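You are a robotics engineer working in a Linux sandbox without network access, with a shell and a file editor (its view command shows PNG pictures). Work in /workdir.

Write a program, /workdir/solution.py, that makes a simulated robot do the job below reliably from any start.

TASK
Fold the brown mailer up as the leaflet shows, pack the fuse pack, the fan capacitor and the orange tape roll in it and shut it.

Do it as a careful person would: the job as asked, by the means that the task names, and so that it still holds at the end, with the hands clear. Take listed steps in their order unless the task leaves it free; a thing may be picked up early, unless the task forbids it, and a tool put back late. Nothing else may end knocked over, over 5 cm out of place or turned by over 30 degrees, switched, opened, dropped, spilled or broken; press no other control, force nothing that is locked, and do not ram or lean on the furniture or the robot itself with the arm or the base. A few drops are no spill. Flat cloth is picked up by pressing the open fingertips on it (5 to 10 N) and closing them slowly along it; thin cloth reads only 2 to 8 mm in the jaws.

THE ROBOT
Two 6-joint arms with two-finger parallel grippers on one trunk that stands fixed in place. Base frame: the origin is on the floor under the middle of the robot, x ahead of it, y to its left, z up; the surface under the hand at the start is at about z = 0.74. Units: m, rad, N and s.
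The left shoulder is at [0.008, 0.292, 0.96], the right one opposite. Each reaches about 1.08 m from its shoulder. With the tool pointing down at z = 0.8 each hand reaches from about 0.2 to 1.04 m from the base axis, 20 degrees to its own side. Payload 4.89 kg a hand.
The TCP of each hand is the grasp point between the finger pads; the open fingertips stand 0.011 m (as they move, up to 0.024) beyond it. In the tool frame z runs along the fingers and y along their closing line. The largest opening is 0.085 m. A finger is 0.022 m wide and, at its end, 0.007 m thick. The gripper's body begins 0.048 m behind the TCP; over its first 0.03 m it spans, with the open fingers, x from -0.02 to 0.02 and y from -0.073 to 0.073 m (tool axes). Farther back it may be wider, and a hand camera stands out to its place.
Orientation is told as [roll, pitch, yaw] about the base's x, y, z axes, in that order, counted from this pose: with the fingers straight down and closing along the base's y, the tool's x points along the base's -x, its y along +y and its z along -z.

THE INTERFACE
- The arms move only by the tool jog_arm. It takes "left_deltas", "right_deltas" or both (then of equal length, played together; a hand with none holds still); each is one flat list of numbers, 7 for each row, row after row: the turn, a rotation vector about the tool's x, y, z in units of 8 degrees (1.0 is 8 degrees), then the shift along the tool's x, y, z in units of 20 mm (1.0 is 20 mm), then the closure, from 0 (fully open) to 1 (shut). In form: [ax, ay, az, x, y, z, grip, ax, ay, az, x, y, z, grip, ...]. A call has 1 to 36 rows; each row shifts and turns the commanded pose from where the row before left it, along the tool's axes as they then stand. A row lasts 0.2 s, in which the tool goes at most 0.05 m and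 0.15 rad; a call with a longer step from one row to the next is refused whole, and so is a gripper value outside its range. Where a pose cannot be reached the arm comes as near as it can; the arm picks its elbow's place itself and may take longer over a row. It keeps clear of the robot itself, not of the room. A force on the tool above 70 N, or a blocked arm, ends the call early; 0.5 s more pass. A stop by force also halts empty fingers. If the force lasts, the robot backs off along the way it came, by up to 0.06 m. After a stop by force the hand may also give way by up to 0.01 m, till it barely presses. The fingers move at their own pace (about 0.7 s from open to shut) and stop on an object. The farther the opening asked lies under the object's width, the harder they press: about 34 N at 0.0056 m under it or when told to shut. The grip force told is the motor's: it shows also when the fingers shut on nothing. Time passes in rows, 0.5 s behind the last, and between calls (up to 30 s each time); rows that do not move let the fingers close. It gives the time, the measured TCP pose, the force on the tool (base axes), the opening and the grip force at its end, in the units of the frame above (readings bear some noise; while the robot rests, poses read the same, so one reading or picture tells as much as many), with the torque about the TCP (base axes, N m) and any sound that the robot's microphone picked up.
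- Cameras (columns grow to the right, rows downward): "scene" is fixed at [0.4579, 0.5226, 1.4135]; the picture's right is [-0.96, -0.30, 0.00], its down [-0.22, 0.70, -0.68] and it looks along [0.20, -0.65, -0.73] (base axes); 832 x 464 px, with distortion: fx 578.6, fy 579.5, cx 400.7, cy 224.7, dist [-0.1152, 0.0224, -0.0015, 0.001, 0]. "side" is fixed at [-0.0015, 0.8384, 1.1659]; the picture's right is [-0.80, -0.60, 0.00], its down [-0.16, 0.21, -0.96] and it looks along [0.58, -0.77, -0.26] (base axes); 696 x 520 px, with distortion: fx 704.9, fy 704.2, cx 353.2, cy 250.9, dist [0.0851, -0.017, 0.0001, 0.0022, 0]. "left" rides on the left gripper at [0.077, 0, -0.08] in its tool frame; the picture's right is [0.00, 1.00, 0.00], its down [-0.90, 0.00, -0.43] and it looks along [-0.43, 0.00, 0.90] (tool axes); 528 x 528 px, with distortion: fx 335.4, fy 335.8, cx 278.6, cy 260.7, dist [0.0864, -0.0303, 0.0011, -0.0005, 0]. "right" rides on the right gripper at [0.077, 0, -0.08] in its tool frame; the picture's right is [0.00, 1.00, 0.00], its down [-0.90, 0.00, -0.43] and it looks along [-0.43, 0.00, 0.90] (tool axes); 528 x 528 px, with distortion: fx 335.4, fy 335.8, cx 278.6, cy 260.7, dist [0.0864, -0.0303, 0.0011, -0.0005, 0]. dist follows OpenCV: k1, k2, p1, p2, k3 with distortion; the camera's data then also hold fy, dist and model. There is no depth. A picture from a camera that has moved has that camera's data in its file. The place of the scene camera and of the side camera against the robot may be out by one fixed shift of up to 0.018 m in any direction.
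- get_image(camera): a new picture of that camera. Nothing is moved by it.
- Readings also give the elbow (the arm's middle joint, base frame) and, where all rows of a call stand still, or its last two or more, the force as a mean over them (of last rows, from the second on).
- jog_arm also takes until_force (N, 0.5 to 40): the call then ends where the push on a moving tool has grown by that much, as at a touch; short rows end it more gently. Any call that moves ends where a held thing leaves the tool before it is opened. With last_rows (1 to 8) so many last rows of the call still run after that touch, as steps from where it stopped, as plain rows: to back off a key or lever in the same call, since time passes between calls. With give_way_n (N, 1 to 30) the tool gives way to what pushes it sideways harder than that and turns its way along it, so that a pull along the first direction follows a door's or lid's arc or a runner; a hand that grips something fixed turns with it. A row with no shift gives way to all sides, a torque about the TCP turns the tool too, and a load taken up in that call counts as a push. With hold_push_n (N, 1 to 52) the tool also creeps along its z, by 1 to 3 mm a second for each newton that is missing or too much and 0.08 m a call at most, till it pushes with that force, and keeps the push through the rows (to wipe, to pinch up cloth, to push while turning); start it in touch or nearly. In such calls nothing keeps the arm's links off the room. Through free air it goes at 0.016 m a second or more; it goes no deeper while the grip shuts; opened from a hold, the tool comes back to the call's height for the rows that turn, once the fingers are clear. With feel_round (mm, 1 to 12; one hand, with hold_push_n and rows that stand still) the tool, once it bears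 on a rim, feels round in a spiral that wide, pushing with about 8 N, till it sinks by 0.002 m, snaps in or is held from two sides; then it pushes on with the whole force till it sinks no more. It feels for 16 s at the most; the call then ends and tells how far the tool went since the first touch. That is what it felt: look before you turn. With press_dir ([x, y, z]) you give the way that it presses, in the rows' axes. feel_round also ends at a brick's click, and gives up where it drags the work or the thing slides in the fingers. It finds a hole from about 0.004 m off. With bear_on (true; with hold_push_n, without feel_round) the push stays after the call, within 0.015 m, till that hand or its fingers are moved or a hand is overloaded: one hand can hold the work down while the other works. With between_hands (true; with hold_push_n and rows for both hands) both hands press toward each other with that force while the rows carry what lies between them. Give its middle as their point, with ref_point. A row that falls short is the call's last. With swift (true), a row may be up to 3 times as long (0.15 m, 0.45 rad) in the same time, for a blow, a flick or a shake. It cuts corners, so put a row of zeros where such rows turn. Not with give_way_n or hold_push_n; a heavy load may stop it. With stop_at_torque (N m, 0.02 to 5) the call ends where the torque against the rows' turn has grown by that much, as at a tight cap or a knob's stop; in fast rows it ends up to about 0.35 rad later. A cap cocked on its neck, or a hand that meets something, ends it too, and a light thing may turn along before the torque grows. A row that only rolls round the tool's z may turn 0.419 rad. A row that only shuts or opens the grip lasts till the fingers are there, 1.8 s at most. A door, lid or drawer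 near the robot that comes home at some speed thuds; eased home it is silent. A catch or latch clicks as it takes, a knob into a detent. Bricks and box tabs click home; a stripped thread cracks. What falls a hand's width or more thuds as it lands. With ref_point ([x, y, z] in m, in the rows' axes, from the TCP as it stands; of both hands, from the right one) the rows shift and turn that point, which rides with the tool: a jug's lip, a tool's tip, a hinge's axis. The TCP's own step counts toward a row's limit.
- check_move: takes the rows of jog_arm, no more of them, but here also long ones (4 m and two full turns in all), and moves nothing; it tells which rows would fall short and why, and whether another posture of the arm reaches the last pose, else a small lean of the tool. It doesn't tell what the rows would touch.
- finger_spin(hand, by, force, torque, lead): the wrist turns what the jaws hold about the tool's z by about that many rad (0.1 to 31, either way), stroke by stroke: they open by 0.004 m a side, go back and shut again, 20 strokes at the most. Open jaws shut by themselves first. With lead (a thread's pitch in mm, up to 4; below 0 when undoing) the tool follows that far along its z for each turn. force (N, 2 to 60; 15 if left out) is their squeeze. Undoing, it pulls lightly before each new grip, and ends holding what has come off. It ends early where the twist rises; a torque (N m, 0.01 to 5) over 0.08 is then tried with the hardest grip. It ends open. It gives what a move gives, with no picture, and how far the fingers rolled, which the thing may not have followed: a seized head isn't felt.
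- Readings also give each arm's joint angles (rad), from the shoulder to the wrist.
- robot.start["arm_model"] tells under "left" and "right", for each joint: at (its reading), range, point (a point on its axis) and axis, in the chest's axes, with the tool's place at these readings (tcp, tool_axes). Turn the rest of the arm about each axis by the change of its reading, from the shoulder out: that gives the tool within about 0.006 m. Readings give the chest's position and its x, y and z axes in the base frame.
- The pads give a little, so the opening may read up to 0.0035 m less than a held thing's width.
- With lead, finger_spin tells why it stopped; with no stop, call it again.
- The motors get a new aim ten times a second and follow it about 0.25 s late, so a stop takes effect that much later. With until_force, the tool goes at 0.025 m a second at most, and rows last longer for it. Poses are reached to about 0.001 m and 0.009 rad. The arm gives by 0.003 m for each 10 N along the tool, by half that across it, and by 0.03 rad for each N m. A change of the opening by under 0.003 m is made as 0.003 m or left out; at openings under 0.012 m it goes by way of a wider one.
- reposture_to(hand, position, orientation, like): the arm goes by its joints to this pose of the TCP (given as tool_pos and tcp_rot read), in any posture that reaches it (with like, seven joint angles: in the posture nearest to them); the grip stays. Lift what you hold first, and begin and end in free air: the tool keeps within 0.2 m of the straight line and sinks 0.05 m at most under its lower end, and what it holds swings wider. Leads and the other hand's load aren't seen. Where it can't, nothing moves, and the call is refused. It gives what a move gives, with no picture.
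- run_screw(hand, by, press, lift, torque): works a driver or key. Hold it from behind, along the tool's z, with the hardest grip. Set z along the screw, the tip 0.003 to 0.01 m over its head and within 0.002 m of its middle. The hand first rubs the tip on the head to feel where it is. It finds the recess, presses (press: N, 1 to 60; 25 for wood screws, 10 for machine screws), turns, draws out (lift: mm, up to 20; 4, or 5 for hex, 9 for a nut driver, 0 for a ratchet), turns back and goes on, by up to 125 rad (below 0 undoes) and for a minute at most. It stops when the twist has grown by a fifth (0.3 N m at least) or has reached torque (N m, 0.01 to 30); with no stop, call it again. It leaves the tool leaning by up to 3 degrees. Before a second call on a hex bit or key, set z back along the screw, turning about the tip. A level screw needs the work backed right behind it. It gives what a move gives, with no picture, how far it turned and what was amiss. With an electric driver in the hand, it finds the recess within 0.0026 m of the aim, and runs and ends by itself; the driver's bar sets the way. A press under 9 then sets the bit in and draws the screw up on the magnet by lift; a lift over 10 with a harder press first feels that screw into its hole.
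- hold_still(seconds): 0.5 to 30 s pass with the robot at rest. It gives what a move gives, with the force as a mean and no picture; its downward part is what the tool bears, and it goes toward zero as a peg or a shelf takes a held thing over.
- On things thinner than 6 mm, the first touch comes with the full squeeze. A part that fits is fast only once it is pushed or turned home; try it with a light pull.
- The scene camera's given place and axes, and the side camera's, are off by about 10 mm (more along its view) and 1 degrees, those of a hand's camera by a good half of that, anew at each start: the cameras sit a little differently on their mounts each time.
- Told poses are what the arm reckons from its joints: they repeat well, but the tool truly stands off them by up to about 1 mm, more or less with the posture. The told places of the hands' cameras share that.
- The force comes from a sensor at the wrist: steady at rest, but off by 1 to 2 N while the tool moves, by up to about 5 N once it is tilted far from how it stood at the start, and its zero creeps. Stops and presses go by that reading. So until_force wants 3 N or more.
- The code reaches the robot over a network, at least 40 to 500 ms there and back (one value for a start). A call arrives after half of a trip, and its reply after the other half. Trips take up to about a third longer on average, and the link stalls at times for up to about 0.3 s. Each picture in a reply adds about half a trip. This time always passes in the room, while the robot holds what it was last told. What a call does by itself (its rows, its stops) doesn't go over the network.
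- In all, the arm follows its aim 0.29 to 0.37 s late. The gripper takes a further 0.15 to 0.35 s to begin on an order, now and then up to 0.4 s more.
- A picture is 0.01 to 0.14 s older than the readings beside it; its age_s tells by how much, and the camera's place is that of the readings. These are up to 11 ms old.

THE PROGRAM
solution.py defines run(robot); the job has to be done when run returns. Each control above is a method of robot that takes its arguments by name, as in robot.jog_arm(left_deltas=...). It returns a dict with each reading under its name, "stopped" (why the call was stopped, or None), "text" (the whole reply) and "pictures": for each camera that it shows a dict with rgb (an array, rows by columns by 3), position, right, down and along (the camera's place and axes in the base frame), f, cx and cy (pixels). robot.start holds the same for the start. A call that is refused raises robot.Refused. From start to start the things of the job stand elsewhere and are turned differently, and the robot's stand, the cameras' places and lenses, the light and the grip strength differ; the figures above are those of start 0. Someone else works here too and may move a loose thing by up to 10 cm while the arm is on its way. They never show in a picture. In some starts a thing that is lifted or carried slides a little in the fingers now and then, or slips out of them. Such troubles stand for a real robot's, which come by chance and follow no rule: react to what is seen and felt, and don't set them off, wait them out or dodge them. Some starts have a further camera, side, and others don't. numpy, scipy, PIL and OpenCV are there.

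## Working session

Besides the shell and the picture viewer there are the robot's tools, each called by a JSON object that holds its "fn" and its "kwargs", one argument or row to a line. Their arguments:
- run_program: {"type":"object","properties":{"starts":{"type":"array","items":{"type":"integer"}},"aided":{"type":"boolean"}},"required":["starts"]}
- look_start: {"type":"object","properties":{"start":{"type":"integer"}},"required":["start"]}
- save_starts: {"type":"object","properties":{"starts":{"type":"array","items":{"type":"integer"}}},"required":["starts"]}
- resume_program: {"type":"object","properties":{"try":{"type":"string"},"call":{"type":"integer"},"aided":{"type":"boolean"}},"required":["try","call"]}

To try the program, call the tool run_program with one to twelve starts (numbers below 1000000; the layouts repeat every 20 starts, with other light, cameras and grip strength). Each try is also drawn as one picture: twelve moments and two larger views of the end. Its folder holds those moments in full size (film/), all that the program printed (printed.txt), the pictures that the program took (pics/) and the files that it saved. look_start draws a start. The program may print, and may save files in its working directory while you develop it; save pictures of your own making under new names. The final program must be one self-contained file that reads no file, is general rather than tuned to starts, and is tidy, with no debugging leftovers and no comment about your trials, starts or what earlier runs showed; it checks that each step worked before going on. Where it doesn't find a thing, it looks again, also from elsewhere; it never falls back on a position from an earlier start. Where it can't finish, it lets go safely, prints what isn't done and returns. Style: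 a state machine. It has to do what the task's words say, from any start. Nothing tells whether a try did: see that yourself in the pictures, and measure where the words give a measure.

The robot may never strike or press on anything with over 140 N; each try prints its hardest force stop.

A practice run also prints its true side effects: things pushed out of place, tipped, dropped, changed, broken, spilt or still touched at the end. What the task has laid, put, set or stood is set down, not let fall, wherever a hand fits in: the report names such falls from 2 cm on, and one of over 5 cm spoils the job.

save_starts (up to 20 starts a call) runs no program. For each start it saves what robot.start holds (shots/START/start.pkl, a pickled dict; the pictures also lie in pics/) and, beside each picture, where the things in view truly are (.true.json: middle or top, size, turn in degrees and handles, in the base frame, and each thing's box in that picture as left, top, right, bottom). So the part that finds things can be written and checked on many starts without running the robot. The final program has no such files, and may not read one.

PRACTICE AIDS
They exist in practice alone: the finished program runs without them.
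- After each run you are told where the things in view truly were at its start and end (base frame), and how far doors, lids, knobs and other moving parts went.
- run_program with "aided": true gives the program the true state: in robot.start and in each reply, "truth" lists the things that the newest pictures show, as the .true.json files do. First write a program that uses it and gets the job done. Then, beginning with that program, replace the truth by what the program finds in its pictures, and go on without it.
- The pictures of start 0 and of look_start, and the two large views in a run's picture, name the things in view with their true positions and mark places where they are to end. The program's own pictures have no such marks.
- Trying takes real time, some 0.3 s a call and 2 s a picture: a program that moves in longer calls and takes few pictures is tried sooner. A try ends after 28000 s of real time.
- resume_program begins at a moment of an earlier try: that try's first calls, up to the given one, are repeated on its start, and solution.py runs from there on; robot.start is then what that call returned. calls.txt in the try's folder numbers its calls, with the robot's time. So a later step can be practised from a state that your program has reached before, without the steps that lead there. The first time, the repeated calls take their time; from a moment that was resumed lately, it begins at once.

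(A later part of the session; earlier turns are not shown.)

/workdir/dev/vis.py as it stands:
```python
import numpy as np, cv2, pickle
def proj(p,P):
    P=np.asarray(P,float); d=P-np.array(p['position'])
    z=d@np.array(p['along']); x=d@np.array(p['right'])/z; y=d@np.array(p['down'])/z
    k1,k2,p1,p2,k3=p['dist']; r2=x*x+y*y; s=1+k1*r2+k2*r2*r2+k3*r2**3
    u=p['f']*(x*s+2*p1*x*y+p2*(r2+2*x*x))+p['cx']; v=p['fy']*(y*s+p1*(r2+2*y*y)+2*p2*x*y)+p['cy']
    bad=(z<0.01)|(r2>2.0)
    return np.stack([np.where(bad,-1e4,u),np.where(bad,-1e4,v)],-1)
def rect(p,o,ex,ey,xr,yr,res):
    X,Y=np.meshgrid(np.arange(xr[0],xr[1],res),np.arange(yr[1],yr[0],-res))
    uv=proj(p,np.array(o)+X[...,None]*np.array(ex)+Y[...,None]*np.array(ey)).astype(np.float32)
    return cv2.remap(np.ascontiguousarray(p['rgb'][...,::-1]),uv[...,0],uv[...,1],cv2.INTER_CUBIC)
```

View /workdir/v.png

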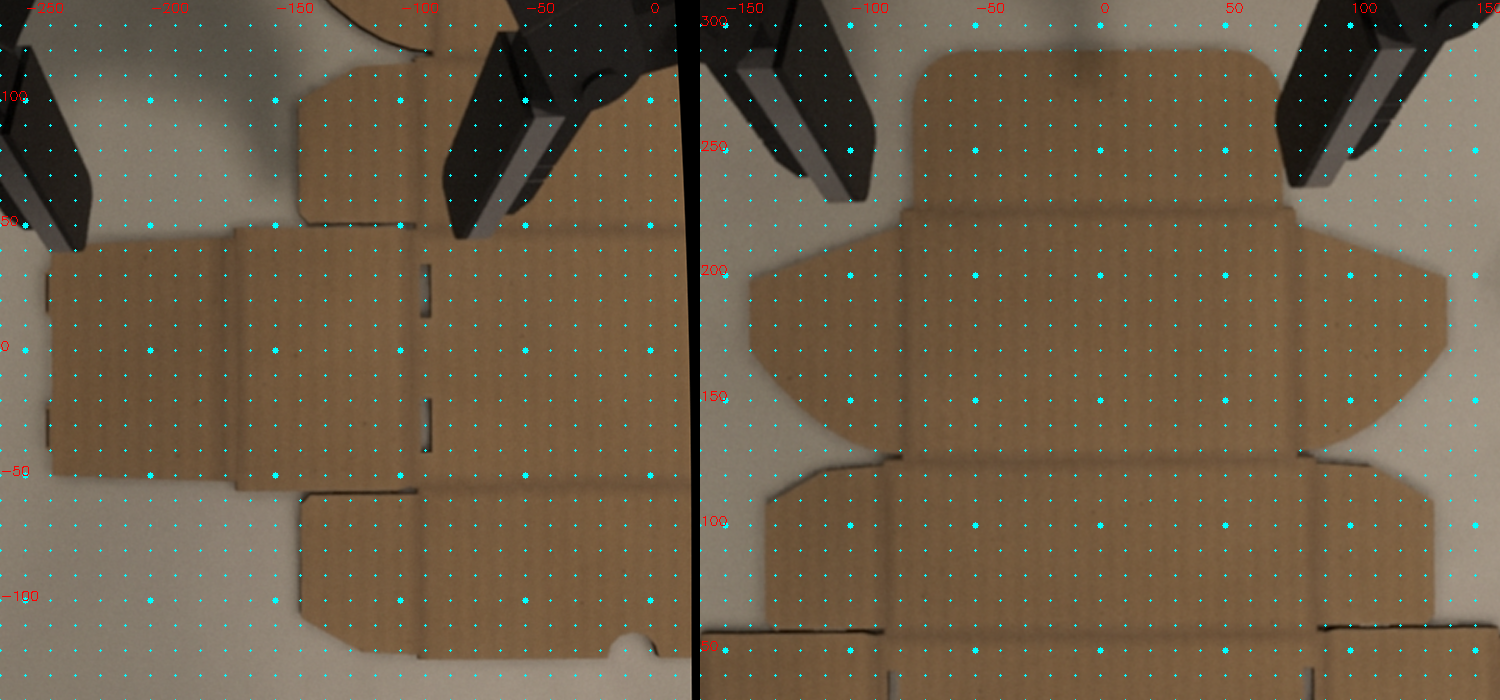

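View /workdir/v2.png

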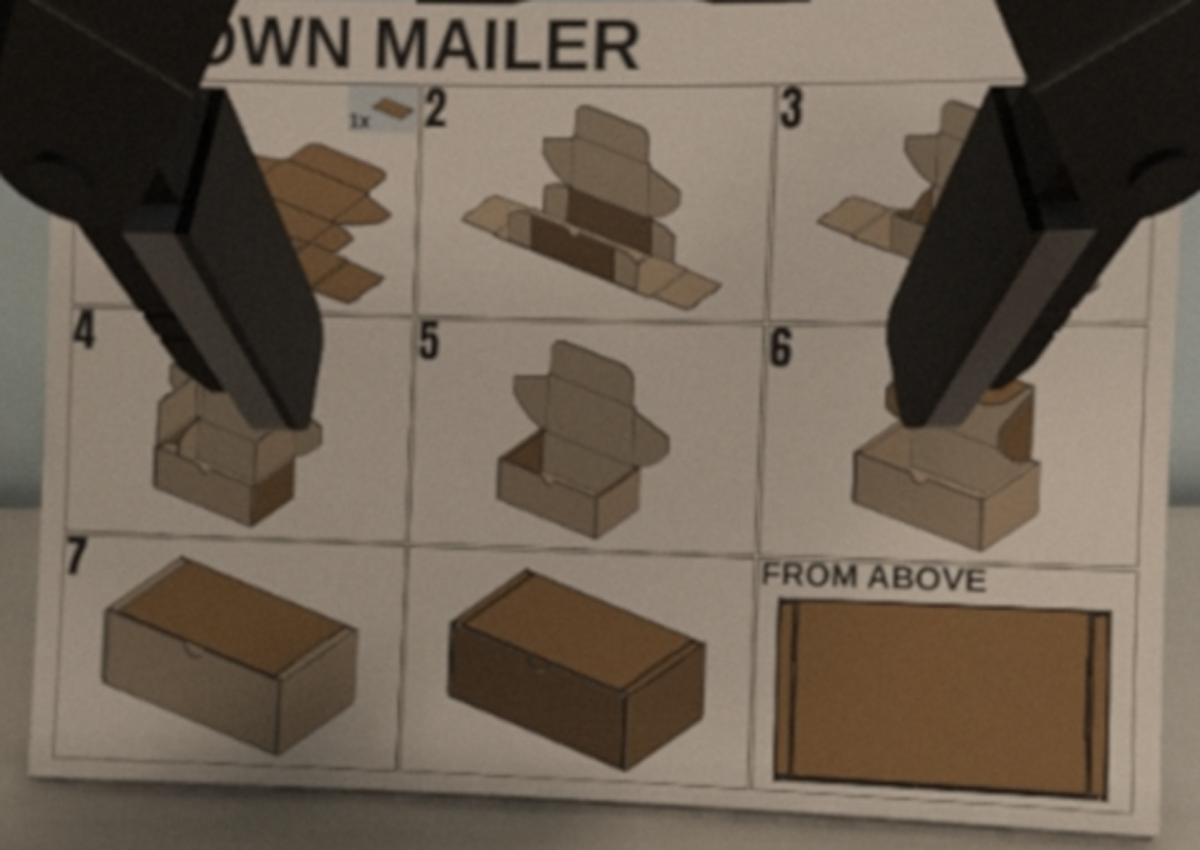

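```bash
cd /workdir/dev; cat > base.py <<'E'
import numpy as np, cv2, pickle, time
from scipy.spatial.transform import Rotation as Rot
np.set_printoptions(precision=1,suppress=True,linewidth=200)
R0=np.diag([-1.,1.,-1.])
def rpy2R(r): return Rot.from_euler('xyz',r).as_matrix()@R0
def rx(d): return Rot.from_euler('x',d,degrees=True).as_matrix()
def ry(d): return Rot.from_euler('y',d,degrees=True).as_matrix()
def rz(d): return Rot.from_euler('z',d,degrees=True).as_matrix()
def ori(az,tilt,spin): return rz(az)@ry(-tilt)@rz(spin)@R0
def V(*a): return np.array(a,float)
def sd(a): return np.sin(np.radians(a))
def cd(a): return np.cos(np.radians(a))
LOG=open('log.txt','w')
def log(*a): print(*a,file=LOG,flush=True)
SH={'front wall':'F','back wall':'B','lid':'L','tuck flap':'T'}
for s in ('left','right'):
    for k,v in {'front ear':'fe','back ear':'be','outer wall':'o','wall top':'t','inner wall':'i','lid wing':'w'}.items(): SH[s+' '+k]=s[0]+v
def tipz(w): return 11+13*np.sqrt(max(0,1-(w/85)**2))
class W:
    """waypoint: point `ref` (tool frame, mm) is at p (box frame, mm)"""
    def __init__(s,p,R,g=None,ref=(0,0,24),v=25,w=7): s.p=V(*p);s.R=R;s.g=g;s.ref=V(*ref);s.v=v;s.w=w
class Rig:
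    def __init__(s,robot):
        s.rb=robot; s.r=robot.start; s.n=0; s.th={}; s.cmd={}
        s.g={h:float(np.clip(1-s.r[h+'_width']/0.085,0,1)) for h in ('left','right')}
        for h in s.g:
            if s.g[h]<.02: s.g[h]=0.
            if s.r[h+'_grasp_force']>10: s.g[h]=1.
        s.note(s.r)
    def note(s,r):
        for t in r.get('truth',[]) or []: s.th[t['name']]=t
    def frame(s,c=None,yaw=None):
        if c is None: m=s.th['brown mailer']; c=m['centre']; yaw=m['yaw']
        s.o=V(c[0]*1e3,c[1]*1e3,740); s.B=rz(yaw)
    def pose(s,h):
        return s.B.T@(V(*s.r[h+'_tool_pos'])*1e3-s.o), s.B.T@rpy2R(s.r[h+'_tcp_rot'])
    def force(s,h): return s.B.T@V(*s.r[h+'_ft_force'])
    def tip(s,h,ref=(0,0,24)):
        p,R=s.pose(h); return p+R@V(*ref)
    def rows(s,h,ws,ns=None):
        p,R=s.cmd.get(h) or s.pose(h); out=[]; g=s.g[h]; cnt=[]
        for k,w in enumerate(ws):
            q=p+R@w.ref; rv=Rot.from_matrix(R.T@w.R).as_rotvec(); a=np.degrees(np.linalg.norm(rv))
            n=max(1,int(np.ceil(max(np.linalg.norm(w.p-q)/w.v,a/w.w)-1e-3)))
            if ns: n=ns[k]
            cnt.append(n); Ra=R; g0=g; g=g if w.g is None else w.g
            for i in range(1,n+1):
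                Rn=Ra@Rot.from_rotvec(rv*i/n).as_matrix(); pn=q+(w.p-q)*i/n-Rn@w.ref
                out.append(list(rv/n/np.radians(8))+list(R.T@(pn-p)/20)+[g]); p,R=pn,Rn
        return out,cnt,(p,R,g)
    def go(s,left=None,right=None,tag='',**kw):
        P={h:(w if isinstance(w,list) else [w]) for h,w in (('left',left),('right',right)) if w is not None}
        res={h:s.rows(h,w) for h,w in P.items()}
        if len(P)==2 and len(P['left'])==len(P['right']):
            ns=list(np.maximum(res['left'][1],res['right'][1])); res={h:s.rows(h,w,ns) for h,w in P.items()}
        N=max(len(x[0]) for x in res.values())
        rows={h:x[0]+[[0]*6+[x[2][2]]]*(N-len(x[0])) for h,x in res.items()}
        for i in range(0,N,36):
            s.r=s.rb.jog_arm(**{h+'_deltas':[float(v) for r in x[i:i+36] for v in r] for h,x in rows.items()},**kw); s.note(s.r)
            if s.r['stopped']: break
        for h,x in res.items(): s.g[h]=x[2][2]
        extra=[l for l in s.r['text'].split('\n') if not l.startswith(('time_s','left_','right_','chest','left joints','right joints'))]
        log(f"{tag} t={s.r['time_s']}",*[f"{h[0]}: {s.tip(h,P[h][-1].ref)} e{s.tip(h,P[h][-1].ref)-P[h][-1].p}" for h in P],'F',s.force('left'),s.force('right'),s.ang(),extra or '')
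        return s.r
    def ang(s):
        now={t['name']:t for t in s.r.get('truth',[]) or []}
        o=' '.join(f"{v}{now['brown mailer '+k]['now']:.0f}" for k,v in SH.items() if 'brown mailer '+k in now and abs(now['brown mailer '+k]['now'])>=1)
        if 'brown mailer' in now:
            m=now['brown mailer']; o+=f" |{(s.B.T@(V(*m['centre'])*1e3-s.o)).round().astype(int)} {m['yaw']:.0f} t{m['tilt']}"
        return o
    def pic(s,*cams):
        for c in cams or ('scene','side'):
            q=s.rb.get_image(camera=c); s.note(q); s.r=dict(s.r,truth=q.get('truth'))
        return q['pictures'][c]
    def wait(s,t,tag='wait'):
        s.r=s.rb.hold_still(seconds=t); s.note(s.r); log(tag,'F',s.force('left'),s.force('right'),s.ang())
    def press(s,h,f,n=3,**kw):
        s.r=s.rb.jog_arm(**{h+'_deltas':([0]*6+[s.g[h]])*n},hold_push_n=f,bear_on=True,**kw); s.note(s.r)
        log('press',h,s.tip(h),s.force(h),s.r['stopped'])
E
cat > e2.py <<'E'
def run(robot):
    s=Rig(robot); s.frame([0.622,-0.077],-67)
    D=ori(90,0,0)
    s.go(left=W((-270,0,150),ori(0,0,0),1),right=W((20,0,150),D,1))
    s.go(left=W((-270,0,15),ori(0,0,0),1),right=W((20,0,20),D,1))
    s.pic()
    s.go(right=W((20,0,-10),D,v=3),until_force=4,tag='touchR')
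    s.wait(1)
    s.go(right=W(s.tip('right'),D),tag='zero')
    s.go(right=W(s.tip('right'),D),tag='zero')
    s.press('right',15)
    s.go(left=W((-270,0,-10),ori(0,0,0),v=3),until_force=4,tag='touchL')
    s.wait(1)
    z=s.tip('left')[2]
    O=ori(0,0,0)
    s.go(left=W((-270,0,z+1.5),O),tag='up')
    s.go(left=W((-245,0,z+1.5),O,v=2),until_force=4,tag='edge')
    s.wait(1)
    p=s.tip('left')
    for h in (3,6,10,15,20,30,40,50,60):
        s.go(left=W((p[0]+150-np.sqrt(150**2-h*h),0,p[2]+h),O),tag=f'lift{h}')
    s.pic()
E
cat > b.sh <<'E'
#!/bin/bash
cd /workdir/dev; cat base.py "$@" > ../solution.py
E
chmod +x b.sh; ./b.sh e2.py
```

```text
(no output)
```

{"fn": "run_program", "kwargs": {
  "starts": [2],
  "aided": true
}}

```text
start 2: the program ran to its end; ended at 36 s after 25 calls; force stops 0; side effects: pk box is still touched; picture: runs/003_start2/film.png
truly, at the start (base frame, m): brown mailer middle [0.622, -0.077, 0.741], turned -67.0 degrees; fuse pack middle [0.741, 0.404, 0.749], turned -167.0 degrees; brown mailer inside top [0.626, -0.075, 0.743], turned -67.0 degrees; fan capacitor middle [0.609, -0.319, 0.749], turned 147.0 degrees; orange tape roll middle [0.833, -0.352, 0.749], turned -52.0 degrees; brown mailer left inner wall middle [0.541, 0.116, 0.741], turned to 0.0 degrees (shut 90.0, open 0.0); brown mailer left wall top middle [0.556, 0.08, 0.741], turned to 0.0 degrees (shut 90.0, open 0.0); brown mailer left outer wall middle [0.572, 0.043, 0.741], turned to -0.0 degrees (shut 90.0, open 0.0); brown mailer left back ear middle [0.66, 0.063, 0.741], turned to 0.0 degrees (shut 90.0, open 0.0); brown mailer left front ear middle [0.496, -0.006, 0.741], turned to -0.0 degrees (shut 90.0, open 0.0); brown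 mailer left lid wing middle [0.745, 0.093, 0.741], turned to 0.0 degrees (shut 90.0, open 0.0); brown mailer back wall middle [0.706, -0.041, 0.741], turned to -0.0 degrees (shut 90.0, open 0.0); brown mailer front wall middle [0.539, -0.112, 0.741], turned to 0.0 degrees (shut 90.0, open 0.0); brown mailer right front ear middle [0.585, -0.216, 0.741], turned to -0.0 degrees (shut 90.0, open 0.0); brown mailer right inner wall middle [0.704, -0.269, 0.741], turned to 0.0 degrees (shut 90.0, open 0.0); brown mailer right wall top middle [0.689, -0.233, 0.741], turned to 0.0 degrees (shut 90.0, open 0.0)
truly, at the end (base frame, m): brown mailer middle [0.623, -0.077, 0.741], turned -67.0 degrees; fuse pack middle [0.741, 0.404, 0.749], turned -167.0 degrees; brown mailer inside top [0.627, -0.076, 0.743], turned -67.0 degrees; fan capacitor middle [0.609, -0.319, 0.749], turned 147.0 degrees; orange tape roll middle [0.833, -0.352, 0.749], turned -52.0 degrees; brown mailer left inner wall middle [0.542, 0.115, 0.742], turned to 0.0 degrees (shut 90.0, open 0.0); brown mailer front wall middle [0.54, -0.113, 0.742], turned to 0.0 degrees (shut 90.0, open 0.0); brown mailer back wall middle [0.707, -0.042, 0.741], turned to 0.0 degrees (shut 90.0, open 0.0); brown mailer left wall top middle [0.557, 0.079, 0.742], turned to -0.0 degrees (shut 90.0, open 0.0); brown mailer right outer wall middle [0.674, -0.197, 0.741], turned to 0.0 degrees (shut 90.0, open 0.0); brown mailer right front ear middle [0.586, -0.217, 0.742], turned to 0.0 degrees (shut 90.0, open 0.0); brown mailer right back ear middle [0.75, -0.147, 0.742], turned to 0.0 degrees (shut 90.0, open 0.0); brown mailer left outer wall middle [0.572, 0.042, 0.742], turned to 0.1 degrees (shut 90.0, open 0.0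); brown mailer right wall top middle [0.69, -0.234, 0.741], turned to -0.0 degrees (shut 90.0, open 0.0); brown mailer left front ear middle [0.497, -0.007, 0.742], turned to 0.0 degrees (shut 90.0, open 0.0); brown mailer left back ear middle [0.661, 0.062, 0.742], turned to 0.0 degrees (shut 90.0, open 0.0)
truly, parts that move: brown mailer left inner wall turns from 90 (shut) to 0 (open) degrees: 0 at the start, 0 to 0 on the way, 0 at the end; brown mailer left wall top turns from 90 (shut) to 0 (open) degrees: 0 at the start, 0 to 0 on the way, -0 at the end; brown mailer left outer wall turns from 90 (shut) to 0 (open) degrees: -0 at the start, -0 to 0.1 on the way, 0.1 at the end; brown mailer left back ear turns from 90 (shut) to 0 (open) degrees: 0 at the start, 0 to 0 on the way, 0 at the end; brown mailer left front ear turns from 90 (shut) to 0 (open) degrees: -0 at the start, -0 to -0 on the way, 0 at the end; brown mailer left lid wing turns from 90 (shut) to 0 (open) degrees: 0 at the start, 0 to 0 on the way, 0 at the end; brown mailer back wall turns from 90 (shut) to 0 (open) degrees: -0 at the start, -0 to -0 on the way, 0 at the end; brown mailer front wall turns from 90 (shut) to 0 (open) degrees: 0 at the start, 0 to 0 on the way, 0 at the end
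```

```bash
cd /workdir; cat > dev/l.sh <<'E'
#!/bin/bash
d=$(ls -d /workdir/runs/* | tail -1); echo $d; cut -c1-${2:-260} $d/log.txt | tail -${1:-70}; tail -3 $d/printed.txt | cut -c1-300
E
chmod +x dev/l.sh; dev/l.sh
```

```text
/workdir/runs/003_start2
 t=3.6 l: [-270.1    0.3  149.9] e[-0.1  0.3 -0.1] r: [ 19.9   0.5 149.9] e[-0.1  0.5 -0.1] F [-0.2 -0.5  0.6] [ 0.  -0.8  0.6]  |[0 0 1] -67 t0 
 t=5.7 l: [-271.     0.    14.8] e[-1.   0.  -0.2] r: [20.3 -0.8 20. ] e[ 0.3 -0.8  0. ] F [0.  0.  1.2] [-0.4 -0.1  0. ]  |[0 0 1] -67 t0 
touchR t=9.1 r: [20.   0.3  3.3] e[ 0.   0.3 13.3] F [-0.5 -0.5  0.9] [-0.4  0.1  1.4]  |[0 0 1] -67 t0 ["stopped in row 9 (right hand): the force on the tool changed by as much as was asked; the commanded pose now lies on the row's line, as far along as the t
wait F [-0.4 -0.7  1.1] [-0.2  0.2  0.6]  |[0 0 1] -67 t0
zero t=12.1 r: [20.   0.3  3.3] e[ 0.   0.  -0.1] F [-0.5 -0.5  0.9] [-0.2  0.3  0.6]  |[0 0 1] -67 t0 
zero t=13.3 r: [19.9 -0.   3.5] e[-0.1 -0.3  0.2] F [-0.5 -0.5  0.8] [-0.2  0.3  0.6]  |[0 0 1] -67 t0 
press right [19.8  0.   3. ] [-0.2 -5.3 16.6] None
touchL t=17.2 l: [-270.5   -0.2    0.1] e[-0.5 -0.2 10.1] F [-0.1  0.1  0.8] [-0.1 -4.5 14.3]  |[0 0 1] -67 t0 ["stopped in row 8 (left hand): the force on the tool changed by as much as was asked; the commanded pose now lies on the row's line, as far along as
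wait F [-0.3 -0.1  0.7] [-0.1 -4.6 14.4]  |[0 0 1] -67 t0
up t=20.1 l: [-269.9    0.     1.4] e[ 0.1  0.  -0.3] F [-0.4  0.1  0.7] [-0.3 -4.6 14.4]  |[0 1 1] -67 t0 
edge t=23.1 l: [-254.5   -0.3    1.7] e[-9.5 -0.3 -0. ] F [-0.4 -0.1  0.2] [ 0.4 -3.6 14. ]  |[0 1 1] -67 t0 ["stopped in row 11 (left hand): the force on the tool changed by as much as was asked; the commanded pose now lies on the row's line, as far along as 
wait F [-0.4 -0.2  0.3] [ 0.5 -3.6 14. ]  |[0 1 1] -67 t0
lift3 t=26.1 l: [-254.8    0.6    3.8] e[-0.1  0.6 -1. ] F [-0.2 -0.5 -0.1] [ 0.5 -3.9 14.4]  |[0 1 1] -67 t0 
lift6 t=27.3 l: [-254.1    0.1    8.6] e[0.5 0.1 0.8] F [ 0.2 -0.6 -0.4] [ 0.5 -3.9 13.7]  |[0 1 1] -67 t0 
lift10 t=28.4 l: [-254.4   -0.4   12.1] e[-0.  -0.4  0.3] F [ 0.1 -0.1 -0.3] [ 0.4 -3.9 14.3]  |[0 1 1] -67 t0 
lift15 t=29.6 l: [-253.7    0.3   16.1] e[ 0.2  0.3 -0.7] F [-0.5 -0.8 -0.4] [ 0.6 -3.8 14.1]  |[0 1 1] -67 t0 
lift20 t=30.8 l: [-254.    -0.1   22.1] e[-0.6 -0.1  0.3] F [-0.5  0.1 -0.2] [ 0.8 -3.6 13.7]  |[0 1 1] -67 t0 
lift30 t=31.9 l: [-251.7   -0.3   31.9] e[-0.  -0.3  0.1] F [-0.  -0.1 -0.2] [ 0.1 -3.8 13.8]  |[0 1 1] -67 t0 
lift40 t=33.1 l: [-249.5    0.5   41.5] e[-0.2  0.5 -0.3] F [-0.2  0.2  0. ] [ 0.3 -3.8 13.9]  |[0 1 1] -67 t0 
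lift50 t=34.3 l: [-245.5    0.4   52.2] e[0.6 0.4 0.4] F [-0.8 -0.5 -0.7] [ 0.6 -3.7 14.1]  |[0 1 1] -67 t0 
lift60 t=35.4 l: [-242.7   -1.2   61.6] e[-0.5 -1.2 -0.2] F [ 0.  -0.2 -0.2] [ 0.5 -3.7 14.2]  |[0 1 1] -67 t0 
```

```bash
cd /workdir/dev; cat > e3.py <<'E'
def run(robot):
    s=Rig(robot); s.frame([0.6,0.0],0)
    # left camera looks along -y, level
    RL=ori(-90,90-25.5,0)
    def save(n):
        p=s.pic('left'); pickle.dump((p,s.r),open(n+'.pkl','wb'))
    s.go(left=W((0,80,300),RL,0,ref=(0,0,0)),right=W((0,-200,200),ori(0,0,0),0,ref=(0,0,0)))
    for sp,g in ((0,0),(0,1),(-90,1),(-90,0),(-90,0.5)):
        s.go(right=W((0,-140,250),ori(0,0,sp),g,ref=(0,0,0)));s.wait(1);save(f'g{sp}_{g}')
    s.go(left=W((0,70,300),RL,0,ref=(0,0,0)),right=W((0,-10,290),ori(0,0,-90),0,ref=(0,0,0)));s.wait(1);save('near1')
    s.go(right=W((0,-40,290),ori(0,0,-90),1,ref=(0,0,0)))
    s.go(right=W((0,-10,290),ori(0,0,0),1,ref=(0,0,0)));s.wait(1);save('near2')
E
./b.sh e3.py
```

```text
(no output)
```

{"fn": "run_program", "kwargs": {
  "starts": [2]
}}

```text
start 2: the program ran to its end; ended at 39 s after 23 calls; force stops 0; side effects: none; picture: runs/004_start2/film.png
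truly, at the start (base frame, m): brown mailer middle [0.622, -0.077, 0.741], turned -67.0 degrees; fuse pack middle [0.741, 0.404, 0.749], turned -167.0 degrees; brown mailer inside top [0.626, -0.075, 0.743], turned -67.0 degrees; fan capacitor middle [0.609, -0.319, 0.749], turned 147.0 degrees; orange tape roll middle [0.833, -0.352, 0.749], turned -52.0 degrees; brown mailer left inner wall middle [0.541, 0.116, 0.741], turned to 0.0 degrees (shut 90.0, open 0.0); brown mailer left wall top middle [0.556, 0.08, 0.741], turned to 0.0 degrees (shut 90.0, open 0.0); brown mailer left outer wall middle [0.572, 0.043, 0.741], turned to -0.0 degrees (shut 90.0, open 0.0); brown mailer left back ear middle [0.66, 0.063, 0.741], turned to 0.0 degrees (shut 90.0, open 0.0); brown mailer left front ear middle [0.496, -0.006, 0.741], turned to -0.0 degrees (shut 90.0, open 0.0); brown mailer left lid wing middle [0.745, 0.093, 0.741], turned to 0.0 degrees (shut 90.0, open 0.0); brown mailer back wall middle [0.706, -0.041, 0.741], turned to -0.0 degrees (shut 90.0, open 0.0); brown mailer front wall middle [0.539, -0.112, 0.741], turned to 0.0 degrees (shut 90.0, open 0.0); brown mailer right front ear middle [0.585, -0.216, 0.741], turned to -0.0 degrees (shut 90.0, open 0.0); brown mailer right inner wall middle [0.704, -0.269, 0.741], turned to 0.0 degrees (shut 90.0, open 0.0); brown mailer right wall top middle [0.689, -0.233, 0.741], turned to 0.0 degrees (shut 90.0, open 0.0)
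truly, at the end (base frame, m): brown mailer middle [0.622, -0.077, 0.741], turned -67.0 degrees; fuse pack middle [0.741, 0.404, 0.749], turned -167.0 degrees; brown mailer inside top [0.626, -0.075, 0.743], turned -67.0 degrees; fan capacitor middle [0.609, -0.319, 0.749], turned 147.0 degrees; orange tape roll middle [0.833, -0.352, 0.749], turned -52.0 degrees; brown mailer left outer wall middle [0.572, 0.043, 0.741], turned to -0.0 degrees (shut 90.0, open 0.0); brown mailer left wall top middle [0.556, 0.08, 0.741], turned to 0.0 degrees (shut 90.0, open 0.0); brown mailer left back ear middle [0.66, 0.063, 0.741], turned to 0.0 degrees (shut 90.0, open 0.0); brown mailer left front ear middle [0.496, -0.006, 0.741], turned to -0.0 degrees (shut 90.0, open 0.0); brown mailer left inner wall middle [0.541, 0.116, 0.741], turned to 0.0 degrees (shut 90.0, open 0.0); brown mailer back wall middle [0.706, -0.041, 0.741], turned to -0.0 degrees (shut 90.0, open 0.0); brown mailer front wall middle [0.539, -0.112, 0.741], turned to 0.0 degrees (shut 90.0, open 0.0); brown mailer left lid wing middle [0.745, 0.093, 0.741], turned to 0.0 degrees (shut 90.0, open 0.0); brown mailer lid middle [0.788, -0.007, 0.741], turned to -0.0 degrees (shut 90.0, open 0.0); brown mailer right outer wall middle [0.673, -0.196, 0.741], turned to -0.0 degrees (shut 90.0, open 0.0); brown mailer right back ear middle [0.749, -0.147, 0.741], turned to 0.0 degrees (shut 90.0, open 0.0)
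truly, parts that move: brown mailer left inner wall turns from 90 (shut) to 0 (open) degrees: 0 at the start, 0 to 0 on the way, 0 at the end; brown mailer left wall top turns from 90 (shut) to 0 (open) degrees: 0 at the start, 0 to 0 on the way, 0 at the end; brown mailer left outer wall turns from 90 (shut) to 0 (open) degrees: -0 at the start, -0 to -0 on the way, -0 at the end; brown mailer left back ear turns from 90 (shut) to 0 (open) degrees: 0 at the start, 0 to 0 on the way, 0 at the end; brown mailer left front ear turns from 90 (shut) to 0 (open) degrees: -0 at the start, -0 to -0 on the way, -0 at the end; brown mailer left lid wing turns from 90 (shut) to 0 (open) degrees: 0 at the start, 0 to 0 on the way, 0 at the end; brown mailer back wall turns from 90 (shut) to 0 (open) degrees: -0 at the start, -0 to -0 on the way, -0 at the end; brown mailer front wall turns from 90 (shut) to 0 (open) degrees: 0 at the start, 0 to 0 on the way, 0 at the end
```

```bash
cd /workdir/dev; cat > r2.py <<'E'
from vis import *
import glob
from scipy.spatial.transform import Rotation as Rot
D=sorted(glob.glob('../runs/*'))[-1]+'/'
ims=[]
for n in ['g0_0','g0_1','g-90_1','g-90_0','g-90_0.5','near1','near2']:
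    p,r=pickle.load(open(D+n+'.pkl','rb'))
    o=np.array(r['right_tool_pos'])
    if n[0]=='g': xr=(-.12,.12);yr=(-.04,.26);res=.0006; st=20
    else: xr=(-.075,.075);yr=(-.04,.06);res=.0002; st=10
    im=rect(p,o,[1,0,0],[0,0,1],xr,yr,res); im=(255*(im/255.)**.55).astype(np.uint8)
    for x in range(-120,121,st):
        for y in range(-40,261,st): cv2.circle(im,(int((x/1e3-xr[0])/res),int((yr[1]-y/1e3)/res)),3 if x==0 and y%100==0 else 1,(0,0,255),-1)
    ims.append(im[:500,:750])
a=np.hstack([ims[i] for i in (0,2,3,4)]); b=np.hstack(ims[5:]); b=np.pad(b,((0,0),(0,a.shape[1]-b.shape[1]),(0,0)))
cv2.imwrite('../v.png',np.vstack([a,b]))
E
python3 r2.py
```

```text
(no output)
```

View /workdir/v.png

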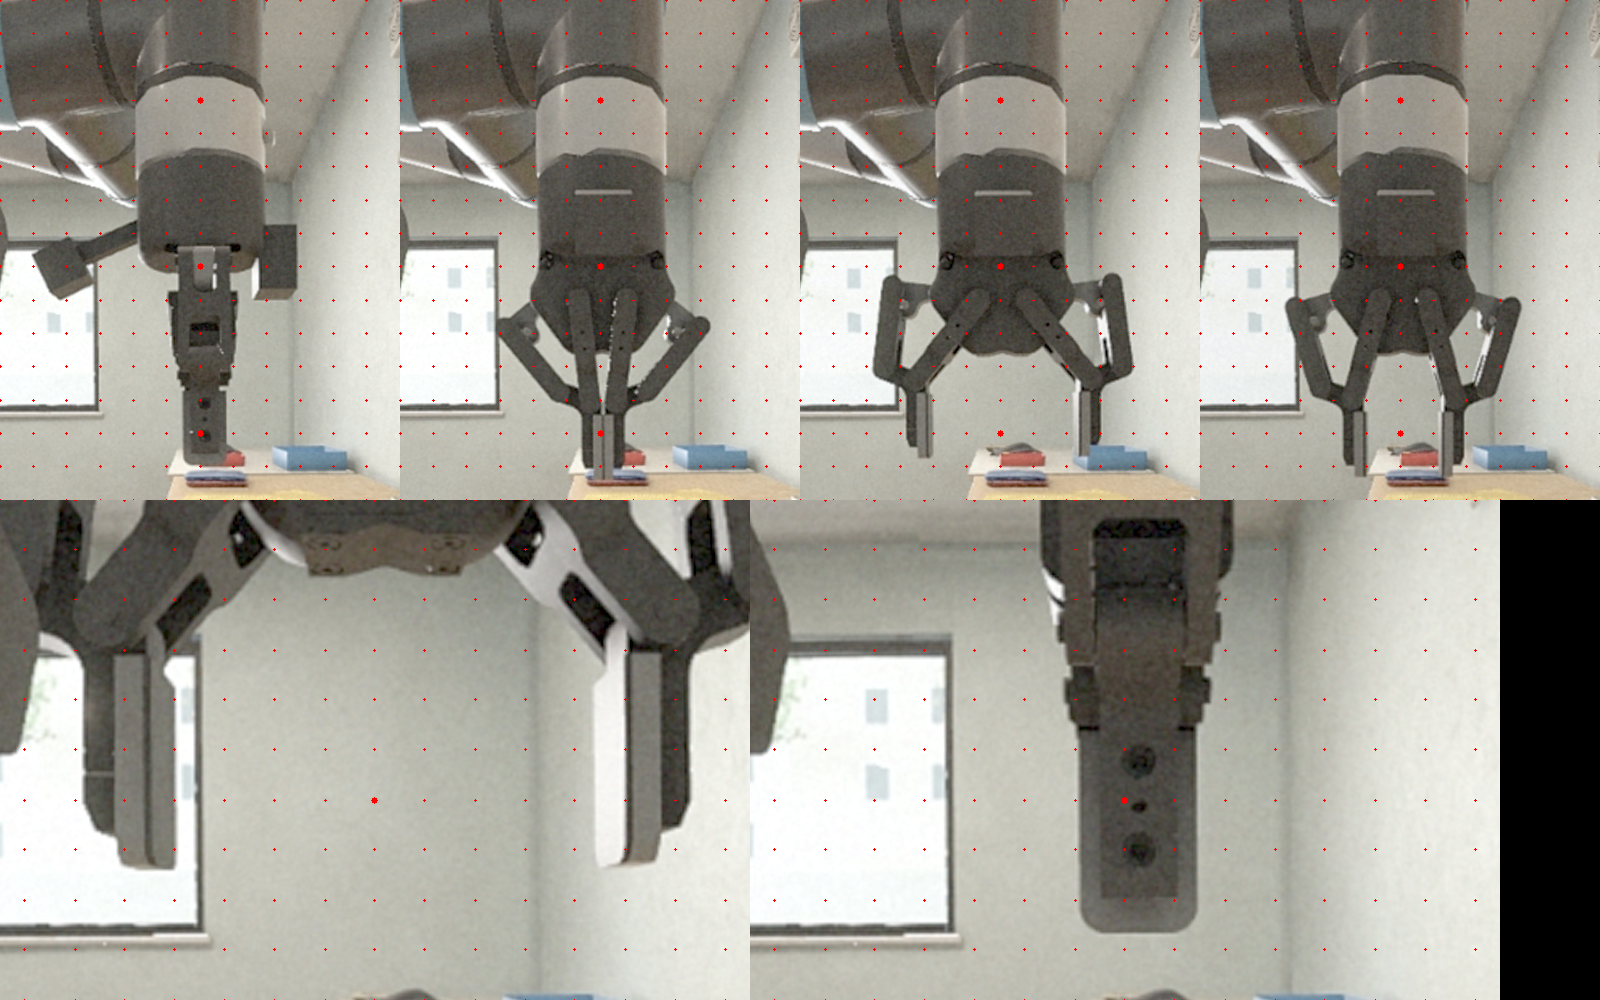

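```bash
cd /workdir/dev; grep touchR ../runs/003_start2/log.txt | cut -c130-; python3 - <<'E'
import re
s=open('base.py').read()
s=s.replace("        for h,x in res.items(): s.g[h]=x[2][2]\n","""        for h,x in res.items():
            s.g[h]=x[2][2]; s.cmd[h]=None if s.r['stopped'] or 'hold_push_n' in kw or 'give_way_n' in kw else x[2][:2]
""")
s=s.replace("extra or '')","(' '.join(extra)[:150]))")
s=s.replace("        log('press'","        s.cmd[h]=None\n        log('press'")
open('base.py','w').write(s)
E
cat > e2.py <<'E'
def run(robot):
    s=Rig(robot); s.frame([0.622,-0.077],-67)
    D=ori(90,0,0)
    s.go(left=W((-270,0,150),ori(0,0,0),1),right=W((20,0,150),D,1))
    s.go(left=W((-270,0,15),ori(0,0,0),1),right=W((20,0,6),D,1))
    s.pic()
    s.press('right',25)
    for tilt,spin,g,ref,ov in ((0,0,1,(-11,0,24),1.5),(0,0,1,(-11,0,24),3),(12,-90,0,(0,-42.6,11),1.5),(12,-90,0,(0,-42.6,11),3),(20,-90,0,(0,-42.6,11),2)):
        O=ori(0,tilt,spin); log('----',tilt,spin,g,ov, O@V(*ref))
        s.go(left=W((-255,0,25),O,g,ref));s.go(left=W((-255,0,8),O,g,ref))
        s.go(left=W((-255,0,-5),O,g,ref,v=3),until_force=4,tag='touchL')
        z=s.tip('left',ref)[2]
        s.go(left=W((-235,0,z),O,g,ref,v=2),until_force=4,tag='edge')
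        p=s.tip('left',ref)
        for h in (0,3,6,10,20):
            s.go(left=W((p[0]+ov+150-np.sqrt(150**2-h*h),0,p[2]+h),O,g,ref),tag=f'lift{h}')
        s.go(left=W((-260,0,25),O,g,ref),tag='off')
    s.pic()
E
./b.sh e2.py
```

```text
 hand): the force on the tool changed by as much as was asked; the commanded pose now lies on the row's line, as far along as the tool got"]
```

{"fn": "run_program", "kwargs": {
  "starts": [2],
  "aided": true
}}

```text
start 2: the program ran to its end; ended at 76 s after 57 calls; force stops 0; side effects: pk box is still touched; picture: runs/005_start2/film.png
truly, at the start (base frame, m): brown mailer middle [0.622, -0.077, 0.741], turned -67.0 degrees; fuse pack middle [0.741, 0.404, 0.749], turned -167.0 degrees; brown mailer inside top [0.626, -0.075, 0.743], turned -67.0 degrees; fan capacitor middle [0.609, -0.319, 0.749], turned 147.0 degrees; orange tape roll middle [0.833, -0.352, 0.749], turned -52.0 degrees; brown mailer left inner wall middle [0.541, 0.116, 0.741], turned to 0.0 degrees (shut 90.0, open 0.0); brown mailer left wall top middle [0.556, 0.08, 0.741], turned to 0.0 degrees (shut 90.0, open 0.0); brown mailer left outer wall middle [0.572, 0.043, 0.741], turned to -0.0 degrees (shut 90.0, open 0.0); brown mailer left back ear middle [0.66, 0.063, 0.741], turned to 0.0 degrees (shut 90.0, open 0.0); brown mailer left front ear middle [0.496, -0.006, 0.741], turned to -0.0 degrees (shut 90.0, open 0.0); brown mailer left lid wing middle [0.745, 0.093, 0.741], turned to 0.0 degrees (shut 90.0, open 0.0); brown mailer back wall middle [0.706, -0.041, 0.741], turned to -0.0 degrees (shut 90.0, open 0.0); brown mailer front wall middle [0.539, -0.112, 0.741], turned to 0.0 degrees (shut 90.0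, open 0.0); brown mailer right front ear middle [0.585, -0.216, 0.741], turned to -0.0 degrees (shut 90.0, open 0.0); brown mailer right inner wall middle [0.704, -0.269, 0.741], turned to 0.0 degrees (shut 90.0, open 0.0); brown mailer right wall top middle [0.689, -0.233, 0.741], turned to 0.0 degrees (shut 90.0, open 0.0)
truly, at the end (base frame, m): brown mailer middle [0.623, -0.076, 0.741], turned -67.0 degrees; fuse pack middle [0.741, 0.404, 0.749], turned -167.0 degrees; brown mailer inside top [0.627, -0.075, 0.743], turned -67.0 degrees; fan capacitor middle [0.609, -0.319, 0.749], turned 147.0 degrees; orange tape roll middle [0.833, -0.352, 0.749], turned -52.0 degrees; brown mailer left inner wall middle [0.541, 0.116, 0.741], turned to -0.0 degrees (shut 90.0, open 0.0); brown mailer left wall top middle [0.557, 0.08, 0.741], turned to -0.0 degrees (shut 90.0, open 0.0); brown mailer front wall middle [0.54, -0.112, 0.741], turned to 0.0 degrees (shut 90.0, open 0.0); brown mailer back wall middle [0.707, -0.041, 0.741], turned to 0.0 degrees (shut 90.0, open 0.0); brown mailer left outer wall middle [0.572, 0.043, 0.741], turned to 0.0 degrees (shut 90.0, open 0.0); brown mailer right outer wall middle [0.674, -0.196, 0.741], turned to 0.0 degrees (shut 90.0, open 0.0); brown mailer right front ear middle [0.585, -0.216, 0.741], turned to 0.0 degrees (shut 90.0, open 0.0); brown mailer right back ear middle [0.749, -0.147, 0.741], turned to 0.0 degrees (shut 90.0, open 0.0); brown mailer left front ear middle [0.497, -0.006, 0.742], turned to 0.0 degrees (shut 90.0, open 0.0); brown mailer left back ear middle [0.661, 0.063, 0.741], turned to 0.0 degrees (shut 90.0, open 0.0); brown mailer right wall top middle [0.689, -0.233, 0.741], turned to -0.0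 degrees (shut 90.0, open 0.0)
truly, parts that move: brown mailer left inner wall turns from 90 (shut) to 0 (open) degrees: 0 at the start, 0 to 0 on the way, -0 at the end; brown mailer left wall top turns from 90 (shut) to 0 (open) degrees: 0 at the start, 0 to 0 on the way, -0 at the end; brown mailer left outer wall turns from 90 (shut) to 0 (open) degrees: -0 at the start, -0 to -0 on the way, 0 at the end; brown mailer left back ear turns from 90 (shut) to 0 (open) degrees: 0 at the start, 0 to 0 on the way, 0 at the end; brown mailer left front ear turns from 90 (shut) to 0 (open) degrees: -0 at the start, -0 to -0 on the way, 0 at the end; brown mailer left lid wing turns from 90 (shut) to 0 (open) degrees: 0 at the start, 0 to 0 on the way, 0 at the end; brown mailer back wall turns from 90 (shut) to 0 (open) degrees: -0 at the start, -0 to -0 on the way, 0 at the end; brown mailer front wall turns from 90 (shut) to 0 (open) degrees: 0 at the start, 0 to 0 on the way, 0 at the end
```

```bash
cd /workdir; dev/l.sh 70 170 | grep -v '^ t='
```

```text
/workdir/runs/005_start2
press right [20.  -0.1  2.9] [-0.1 -7.7 25.5] None
---- 0 0 1 1.5 [ 11.   0. -24.]
touchL t=12.4 l: [-255.7   -0.9    0.2] e[-0.7 -0.9  5.2] F [-0.2 -0.3  0.6] [ 0.2 -7.7 26.5]  |[0 0 1] -67 t0 stopped in row 5 (left hand): the force on the tool changed
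edge t=13.7 l: [-255.3   -0.9    0.5] e[-20.3  -0.9   0.3] F [-0.  -0.1  0.4] [ 0.  -7.9 26.1]  |[0 1 1] -67 t0 stopped in row 2 (left hand): the force on the tool change
lift0 t=14.8 l: [-253.9    0.9    0.3] e[-0.   0.9 -0.2] F [-0.2 -0.2  1.4] [ 0.1 -7.5 26.3]  |[0 1 1] -67 t0 
lift3 t=16.0 l: [-253.9    0.3    2.5] e[-0.1  0.3 -1. ] F [-0.2 -0.2  0.2] [ 0.1 -7.7 25.9]  |[0 1 1] -67 t0 
lift6 t=17.2 l: [-253.6    0.5    5.8] e[ 0.1  0.5 -0.7] F [-0.4 -0.6 -0.2] [-0.1 -7.8 26.2]  |[0 1 1] -67 t0 
lift10 t=18.4 l: [-253.7    0.4    9.5] e[-0.2  0.4 -1. ] F [ 0.1 -0.4  0. ] [ 0.2 -7.8 26.4]  |[0 1 1] -67 t0 
lift20 t=19.7 l: [-252.2    0.2   19.8] e[ 0.3  0.2 -0.7] F [-0.4 -0.5 -0.1] [ 0.3 -7.4 26.2]  |[0 1 1] -67 t0 
off t=20.8 l: [-259.8    0.4   24.2] e[ 0.2  0.4 -0.8] F [ 0.3 -0.3 -0.8] [ 0.2 -7.6 26.1]  |[0 1 1] -67 t0 
---- 0 0 1 3 [ 11.   0. -24.]
touchL t=25.0 l: [-255.3    0.2    0. ] e[-0.3  0.2  5. ] F [-0.1 -0.7  0.8] [ 0.4 -7.2 24.1]  |[0 1 1] -67 t0 stopped in row 5 (left hand): the force on the tool changed
edge t=26.9 l: [-249.8   -0.2    0.5] e[-14.8  -0.2   0.5] F [-0.4 -0.1 -0.5] [ 0.2 -7.2 24. ]  |[0 1 1] -67 t0 stopped in row 5 (left hand): the force on the tool change
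lift0 t=29.0 l: [-246.4    0.8    0.1] e[ 0.4  0.8 -0.4] F [ 0.3 -0.8  1.5] [ 0.3 -7.1 24.1]  |[0 1 1] -67 t0 
lift3 t=30.3 l: [-247.     1.4    2.4] e[-0.2  1.4 -1.1] F [-0.2 -0.6 -0.2] [ 0.1 -6.9 24. ]  |[0 1 1] -67 t0 
lift6 t=31.4 l: [-245.8    1.     4.8] e[ 0.8  1.  -1.7] F [-0.7  0.6 -0.1] [ 0.2 -7.  24.2]  |[0 1 1] -67 t0 
lift10 t=32.6 l: [-246.3    0.6    9.2] e[ 0.2  0.6 -1.3] F [-0.6 -0.3 -0.7] [ 0.1 -7.1 24. ]  |[0 1 1] -67 t0 
lift20 t=33.8 l: [-245.5    0.5   19.2] e[-0.1  0.5 -1.3] F [-0.  -0.5 -0.2] [-0.  -6.9 24. ]  |[0 1 1] -67 t0 
off t=34.9 l: [-259.9    0.7   23.6] e[ 0.1  0.7 -1.4] F [ 0.1 -0.3  0. ] [ 0.2 -7.4 24. ]  |[0 1 1] -67 t0 
---- 12 -90 0 1.5 [-39.4  -0.  -19.6]
touchL t=41.4 l: [-254.8    0.9    1.2] e[0.2 0.9 6.2] F [-0.2 -0.5  1.1] [ 0.  -6.5 24.2]  |[0 1 1] -67 t0 stopped in row 5 (left hand): the force on the tool changed by
edge t=42.7 l: [-253.9    1.     1.2] e[-18.9   1.    0. ] F [-0.3 -0.2  0.7] [ 0.1 -6.6 23.9]  |[0 1 1] -67 t0 stopped in row 3 (left hand): the force on the tool change
lift0 t=43.9 l: [-253.2    0.3    0.9] e[-0.8  0.3 -0.3] F [-0.5  0.8  2. ] [-0.  -6.5 23.9]  |[0 1 1] -67 t0 
lift3 t=45.0 l: [-252.3    0.1    3.4] e[ 0.   0.1 -0.8] F [-0.1 -0.4  0.1] [ 0.1 -6.7 24.3]  |[0 1 1] -67 t0 
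lift6 t=46.2 l: [-252.8    0.3    6. ] e[-0.5  0.3 -1.2] F [ 0.1 -0.4  0.5] [ 0.  -6.5 23.9]  |[0 1 1] -67 t0 
lift10 t=47.4 l: [-252.6    0.5   10.2] e[-0.5  0.5 -1. ] F [-0.3 -0.7 -0.2] [ 0.2 -6.8 24.2]  |[0 1 1] -67 t0 
lift20 t=48.5 l: [-251.9    0.    20.8] e[-0.9  0.  -0.4] F [ 0.5 -0.  -0.1] [ 0.5 -6.6 23.7]  |[0 1 1] -67 t0 
off t=49.7 l: [-260.    -0.    24.1] e[ 0.  -0.  -0.9] F [ 0.6 -0.1  0. ] [ 0.2 -6.8 24. ]  |[0 1 1] -67 t0 
---- 12 -90 0 3 [-39.4  -0.  -19.6]
touchL t=53.8 l: [-255.4    0.2    1.3] e[-0.4  0.2  6.3] F [-0.1 -0.6  0.3] [ 0.2 -6.7 24.3]  |[-1  1  1] -67 t0 stopped in row 5 (left hand): the force on the tool chan
edge t=55.2 l: [-254.8   -0.3    1.3] e[-19.8  -0.3   0. ] F [-0.  -0.3  0.6] [-0.  -6.4 23.9]  |[-1  1  1] -67 t0 stopped in row 3 (left hand): the force on the tool cha
lift0 t=56.3 l: [-251.8    0.2    1.2] e[-0.   0.2 -0.1] F [-1.  -0.3  0.3] [-0.2 -6.2 24.1]  |[-1  1  1] -67 t0 
lift3 t=57.5 l: [-252.1    0.1    3.9] e[-0.4  0.1 -0.4] F [-0.3 -0.4 -0.1] [-0.3 -6.7 24.1]  |[-1  1  1] -67 t0 
lift6 t=58.6 l: [-251.6    0.2    7.3] e[-0.   0.2 -0. ] F [ 0.4 -0.7  0.1] [ 0.1 -6.4 24.3]  |[-1  1  1] -67 t0 
lift10 t=60.0 l: [-251.2    0.7   11.5] e[0.2 0.7 0.2] F [-0.3 -0.5 -0.1] [ 0.2 -6.  23.9]  |[-1  1  1] -67 t0 
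lift20 t=61.1 l: [-250.5   -0.    21.1] e[-0.  -0.  -0.2] F [-0.3 -0.9  0.3] [ 0.2 -6.  23.4]  |[-1  1  1] -67 t0 
off t=62.4 l: [-260.     0.2   24.4] e[-0.   0.2 -0.6] F [-0.2 -0.6  0. ] [ 0.1 -6.2 24. ]  |[-1  1  1] -67 t0 
---- 20 -90 0 2 [-36.3  -0.  -24.9]
touchL t=66.8 l: [-255.7   -0.3    1.9] e[-0.7 -0.3  6.9] F [-0.2 -0.6  1.2] [ 0.2 -6.1 23.5]  |[-1  1  1] -67 t0 stopped in row 5 (left hand): the force on the tool chan
edge t=68.1 l: [-254.6    0.3    2.1] e[-19.6   0.3   0.2] F [ 0.2 -0.3  0.6] [ 0.2 -6.  23.8]  |[-1  1  1] -67 t0 stopped in row 2 (left hand): the force on the tool cha
lift0 t=69.2 l: [-253.1    0.3    1.9] e[-0.5  0.3 -0.2] F [-0.4 -0.8  1.8] [-0.1 -5.8 23.9]  |[-1  1  1] -67 t0 
lift3 t=70.4 l: [-252.4   -0.3    4.9] e[ 0.1 -0.3 -0.2] F [-0.3  0.   0.8] [-0.1 -6.1 24.4]  |[-1  1  1] -67 t0 
lift6 t=71.6 l: [-252.7    0.     7.9] e[-0.2  0.  -0.2] F [-0.4 -0.8  0.3] [ 0.1 -5.8 24.2]  |[-1  1  1] -67 t0 
lift10 t=72.7 l: [-252.4   -0.2   12.2] e[-0.1 -0.2  0.1] F [-0.5 -0.8 -0.1] [-0.  -6.  24.4]  |[-1  1  1] -67 t0 
lift20 t=74.0 l: [-250.9    0.1   21.7] e[ 0.4  0.1 -0.4] F [-0.2 -0.2 -0.1] [-0.1 -5.7 23.7]  |[-1  1  1] -67 t0 
off t=75.2 l: [-260.2    0.1   24.7] e[-0.2  0.1 -0.3] F [-0.1 -0.3  0.1] [-0.3 -6.  23.7]  |[-1  1  1] -67 t0 
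```

```bash
cd /workdir/dev; python3 - <<'E'
s=open('base.py').read()
s=s.replace("(' '.join(extra)[:150]))","(' '.join(extra).replace('the force on the tool changed by as much as was asked; the commanded pose now lies on the row','TOUCH').split(\"'s line\")[0][:170]))")
s=s.replace("""f"{tag} t={s.r['time_s']}",""","""f"{tag}",""")
s=s.replace("""        log(f"{tag}",""","""        if tag or extra: log(f"{tag}",""")
open('base.py','w').write(s)
E
cat > e2.py <<'E'
def run(robot):
    s=Rig(robot); s.frame([0.622,-0.077],-67)
    D=ori(90,0,0)
    s.go(left=W((-270,0,150),ori(0,0,0),1),right=W((20,0,150),D,1))
    s.go(left=W((-270,0,15),ori(0,0,0),1),right=W((20,0,6),D,1))
    s.pic()
    s.press('right',25)
    for tilt,spin,g,ref,ov,z in ((0,0,1,(-11,0,24),1.5,1.3),(0,0,1,(-11,0,24),3,1.3),(0,0,1,(-11,0,24),0,1.3),(8,-90,0,(0,-42.6,11),2,1.9),(8,-90,0,(0,-42.6,11),0,1.9)):
        O=ori(0,tilt,spin); log('----',tilt,spin,g,ov)
        s.go(left=W((-250,0,25),O,g,ref));s.go(left=W((-250,0,z),O,g,ref),tag='down')
        z=2*z-s.tip('left',ref)[2]
        s.go(left=W((-235,0,z),O,g,ref,v=2),until_force=4,tag='edge')
        p=s.tip('left',ref)
        for h in (0,3,8,20):
            if ov: s.go(left=W((p[0]+ov+150-np.sqrt(150**2-h*h),0,p[2]+h),O,g,ref),tag=f'lift{h}')
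            else: s.go(left=W((s.tip('left',ref)[0],0,p[2]+h),O,g,ref,v=2),tag=f'lift{h}',hold_push_n=6,press_dir=[float(x) for x in O.T@V(1,0,0)])
        s.go(left=W((-260,0,25),O,g,ref),tag='off')
    s.pic()
E
./b.sh e2.py
```

```text
(no output)
```

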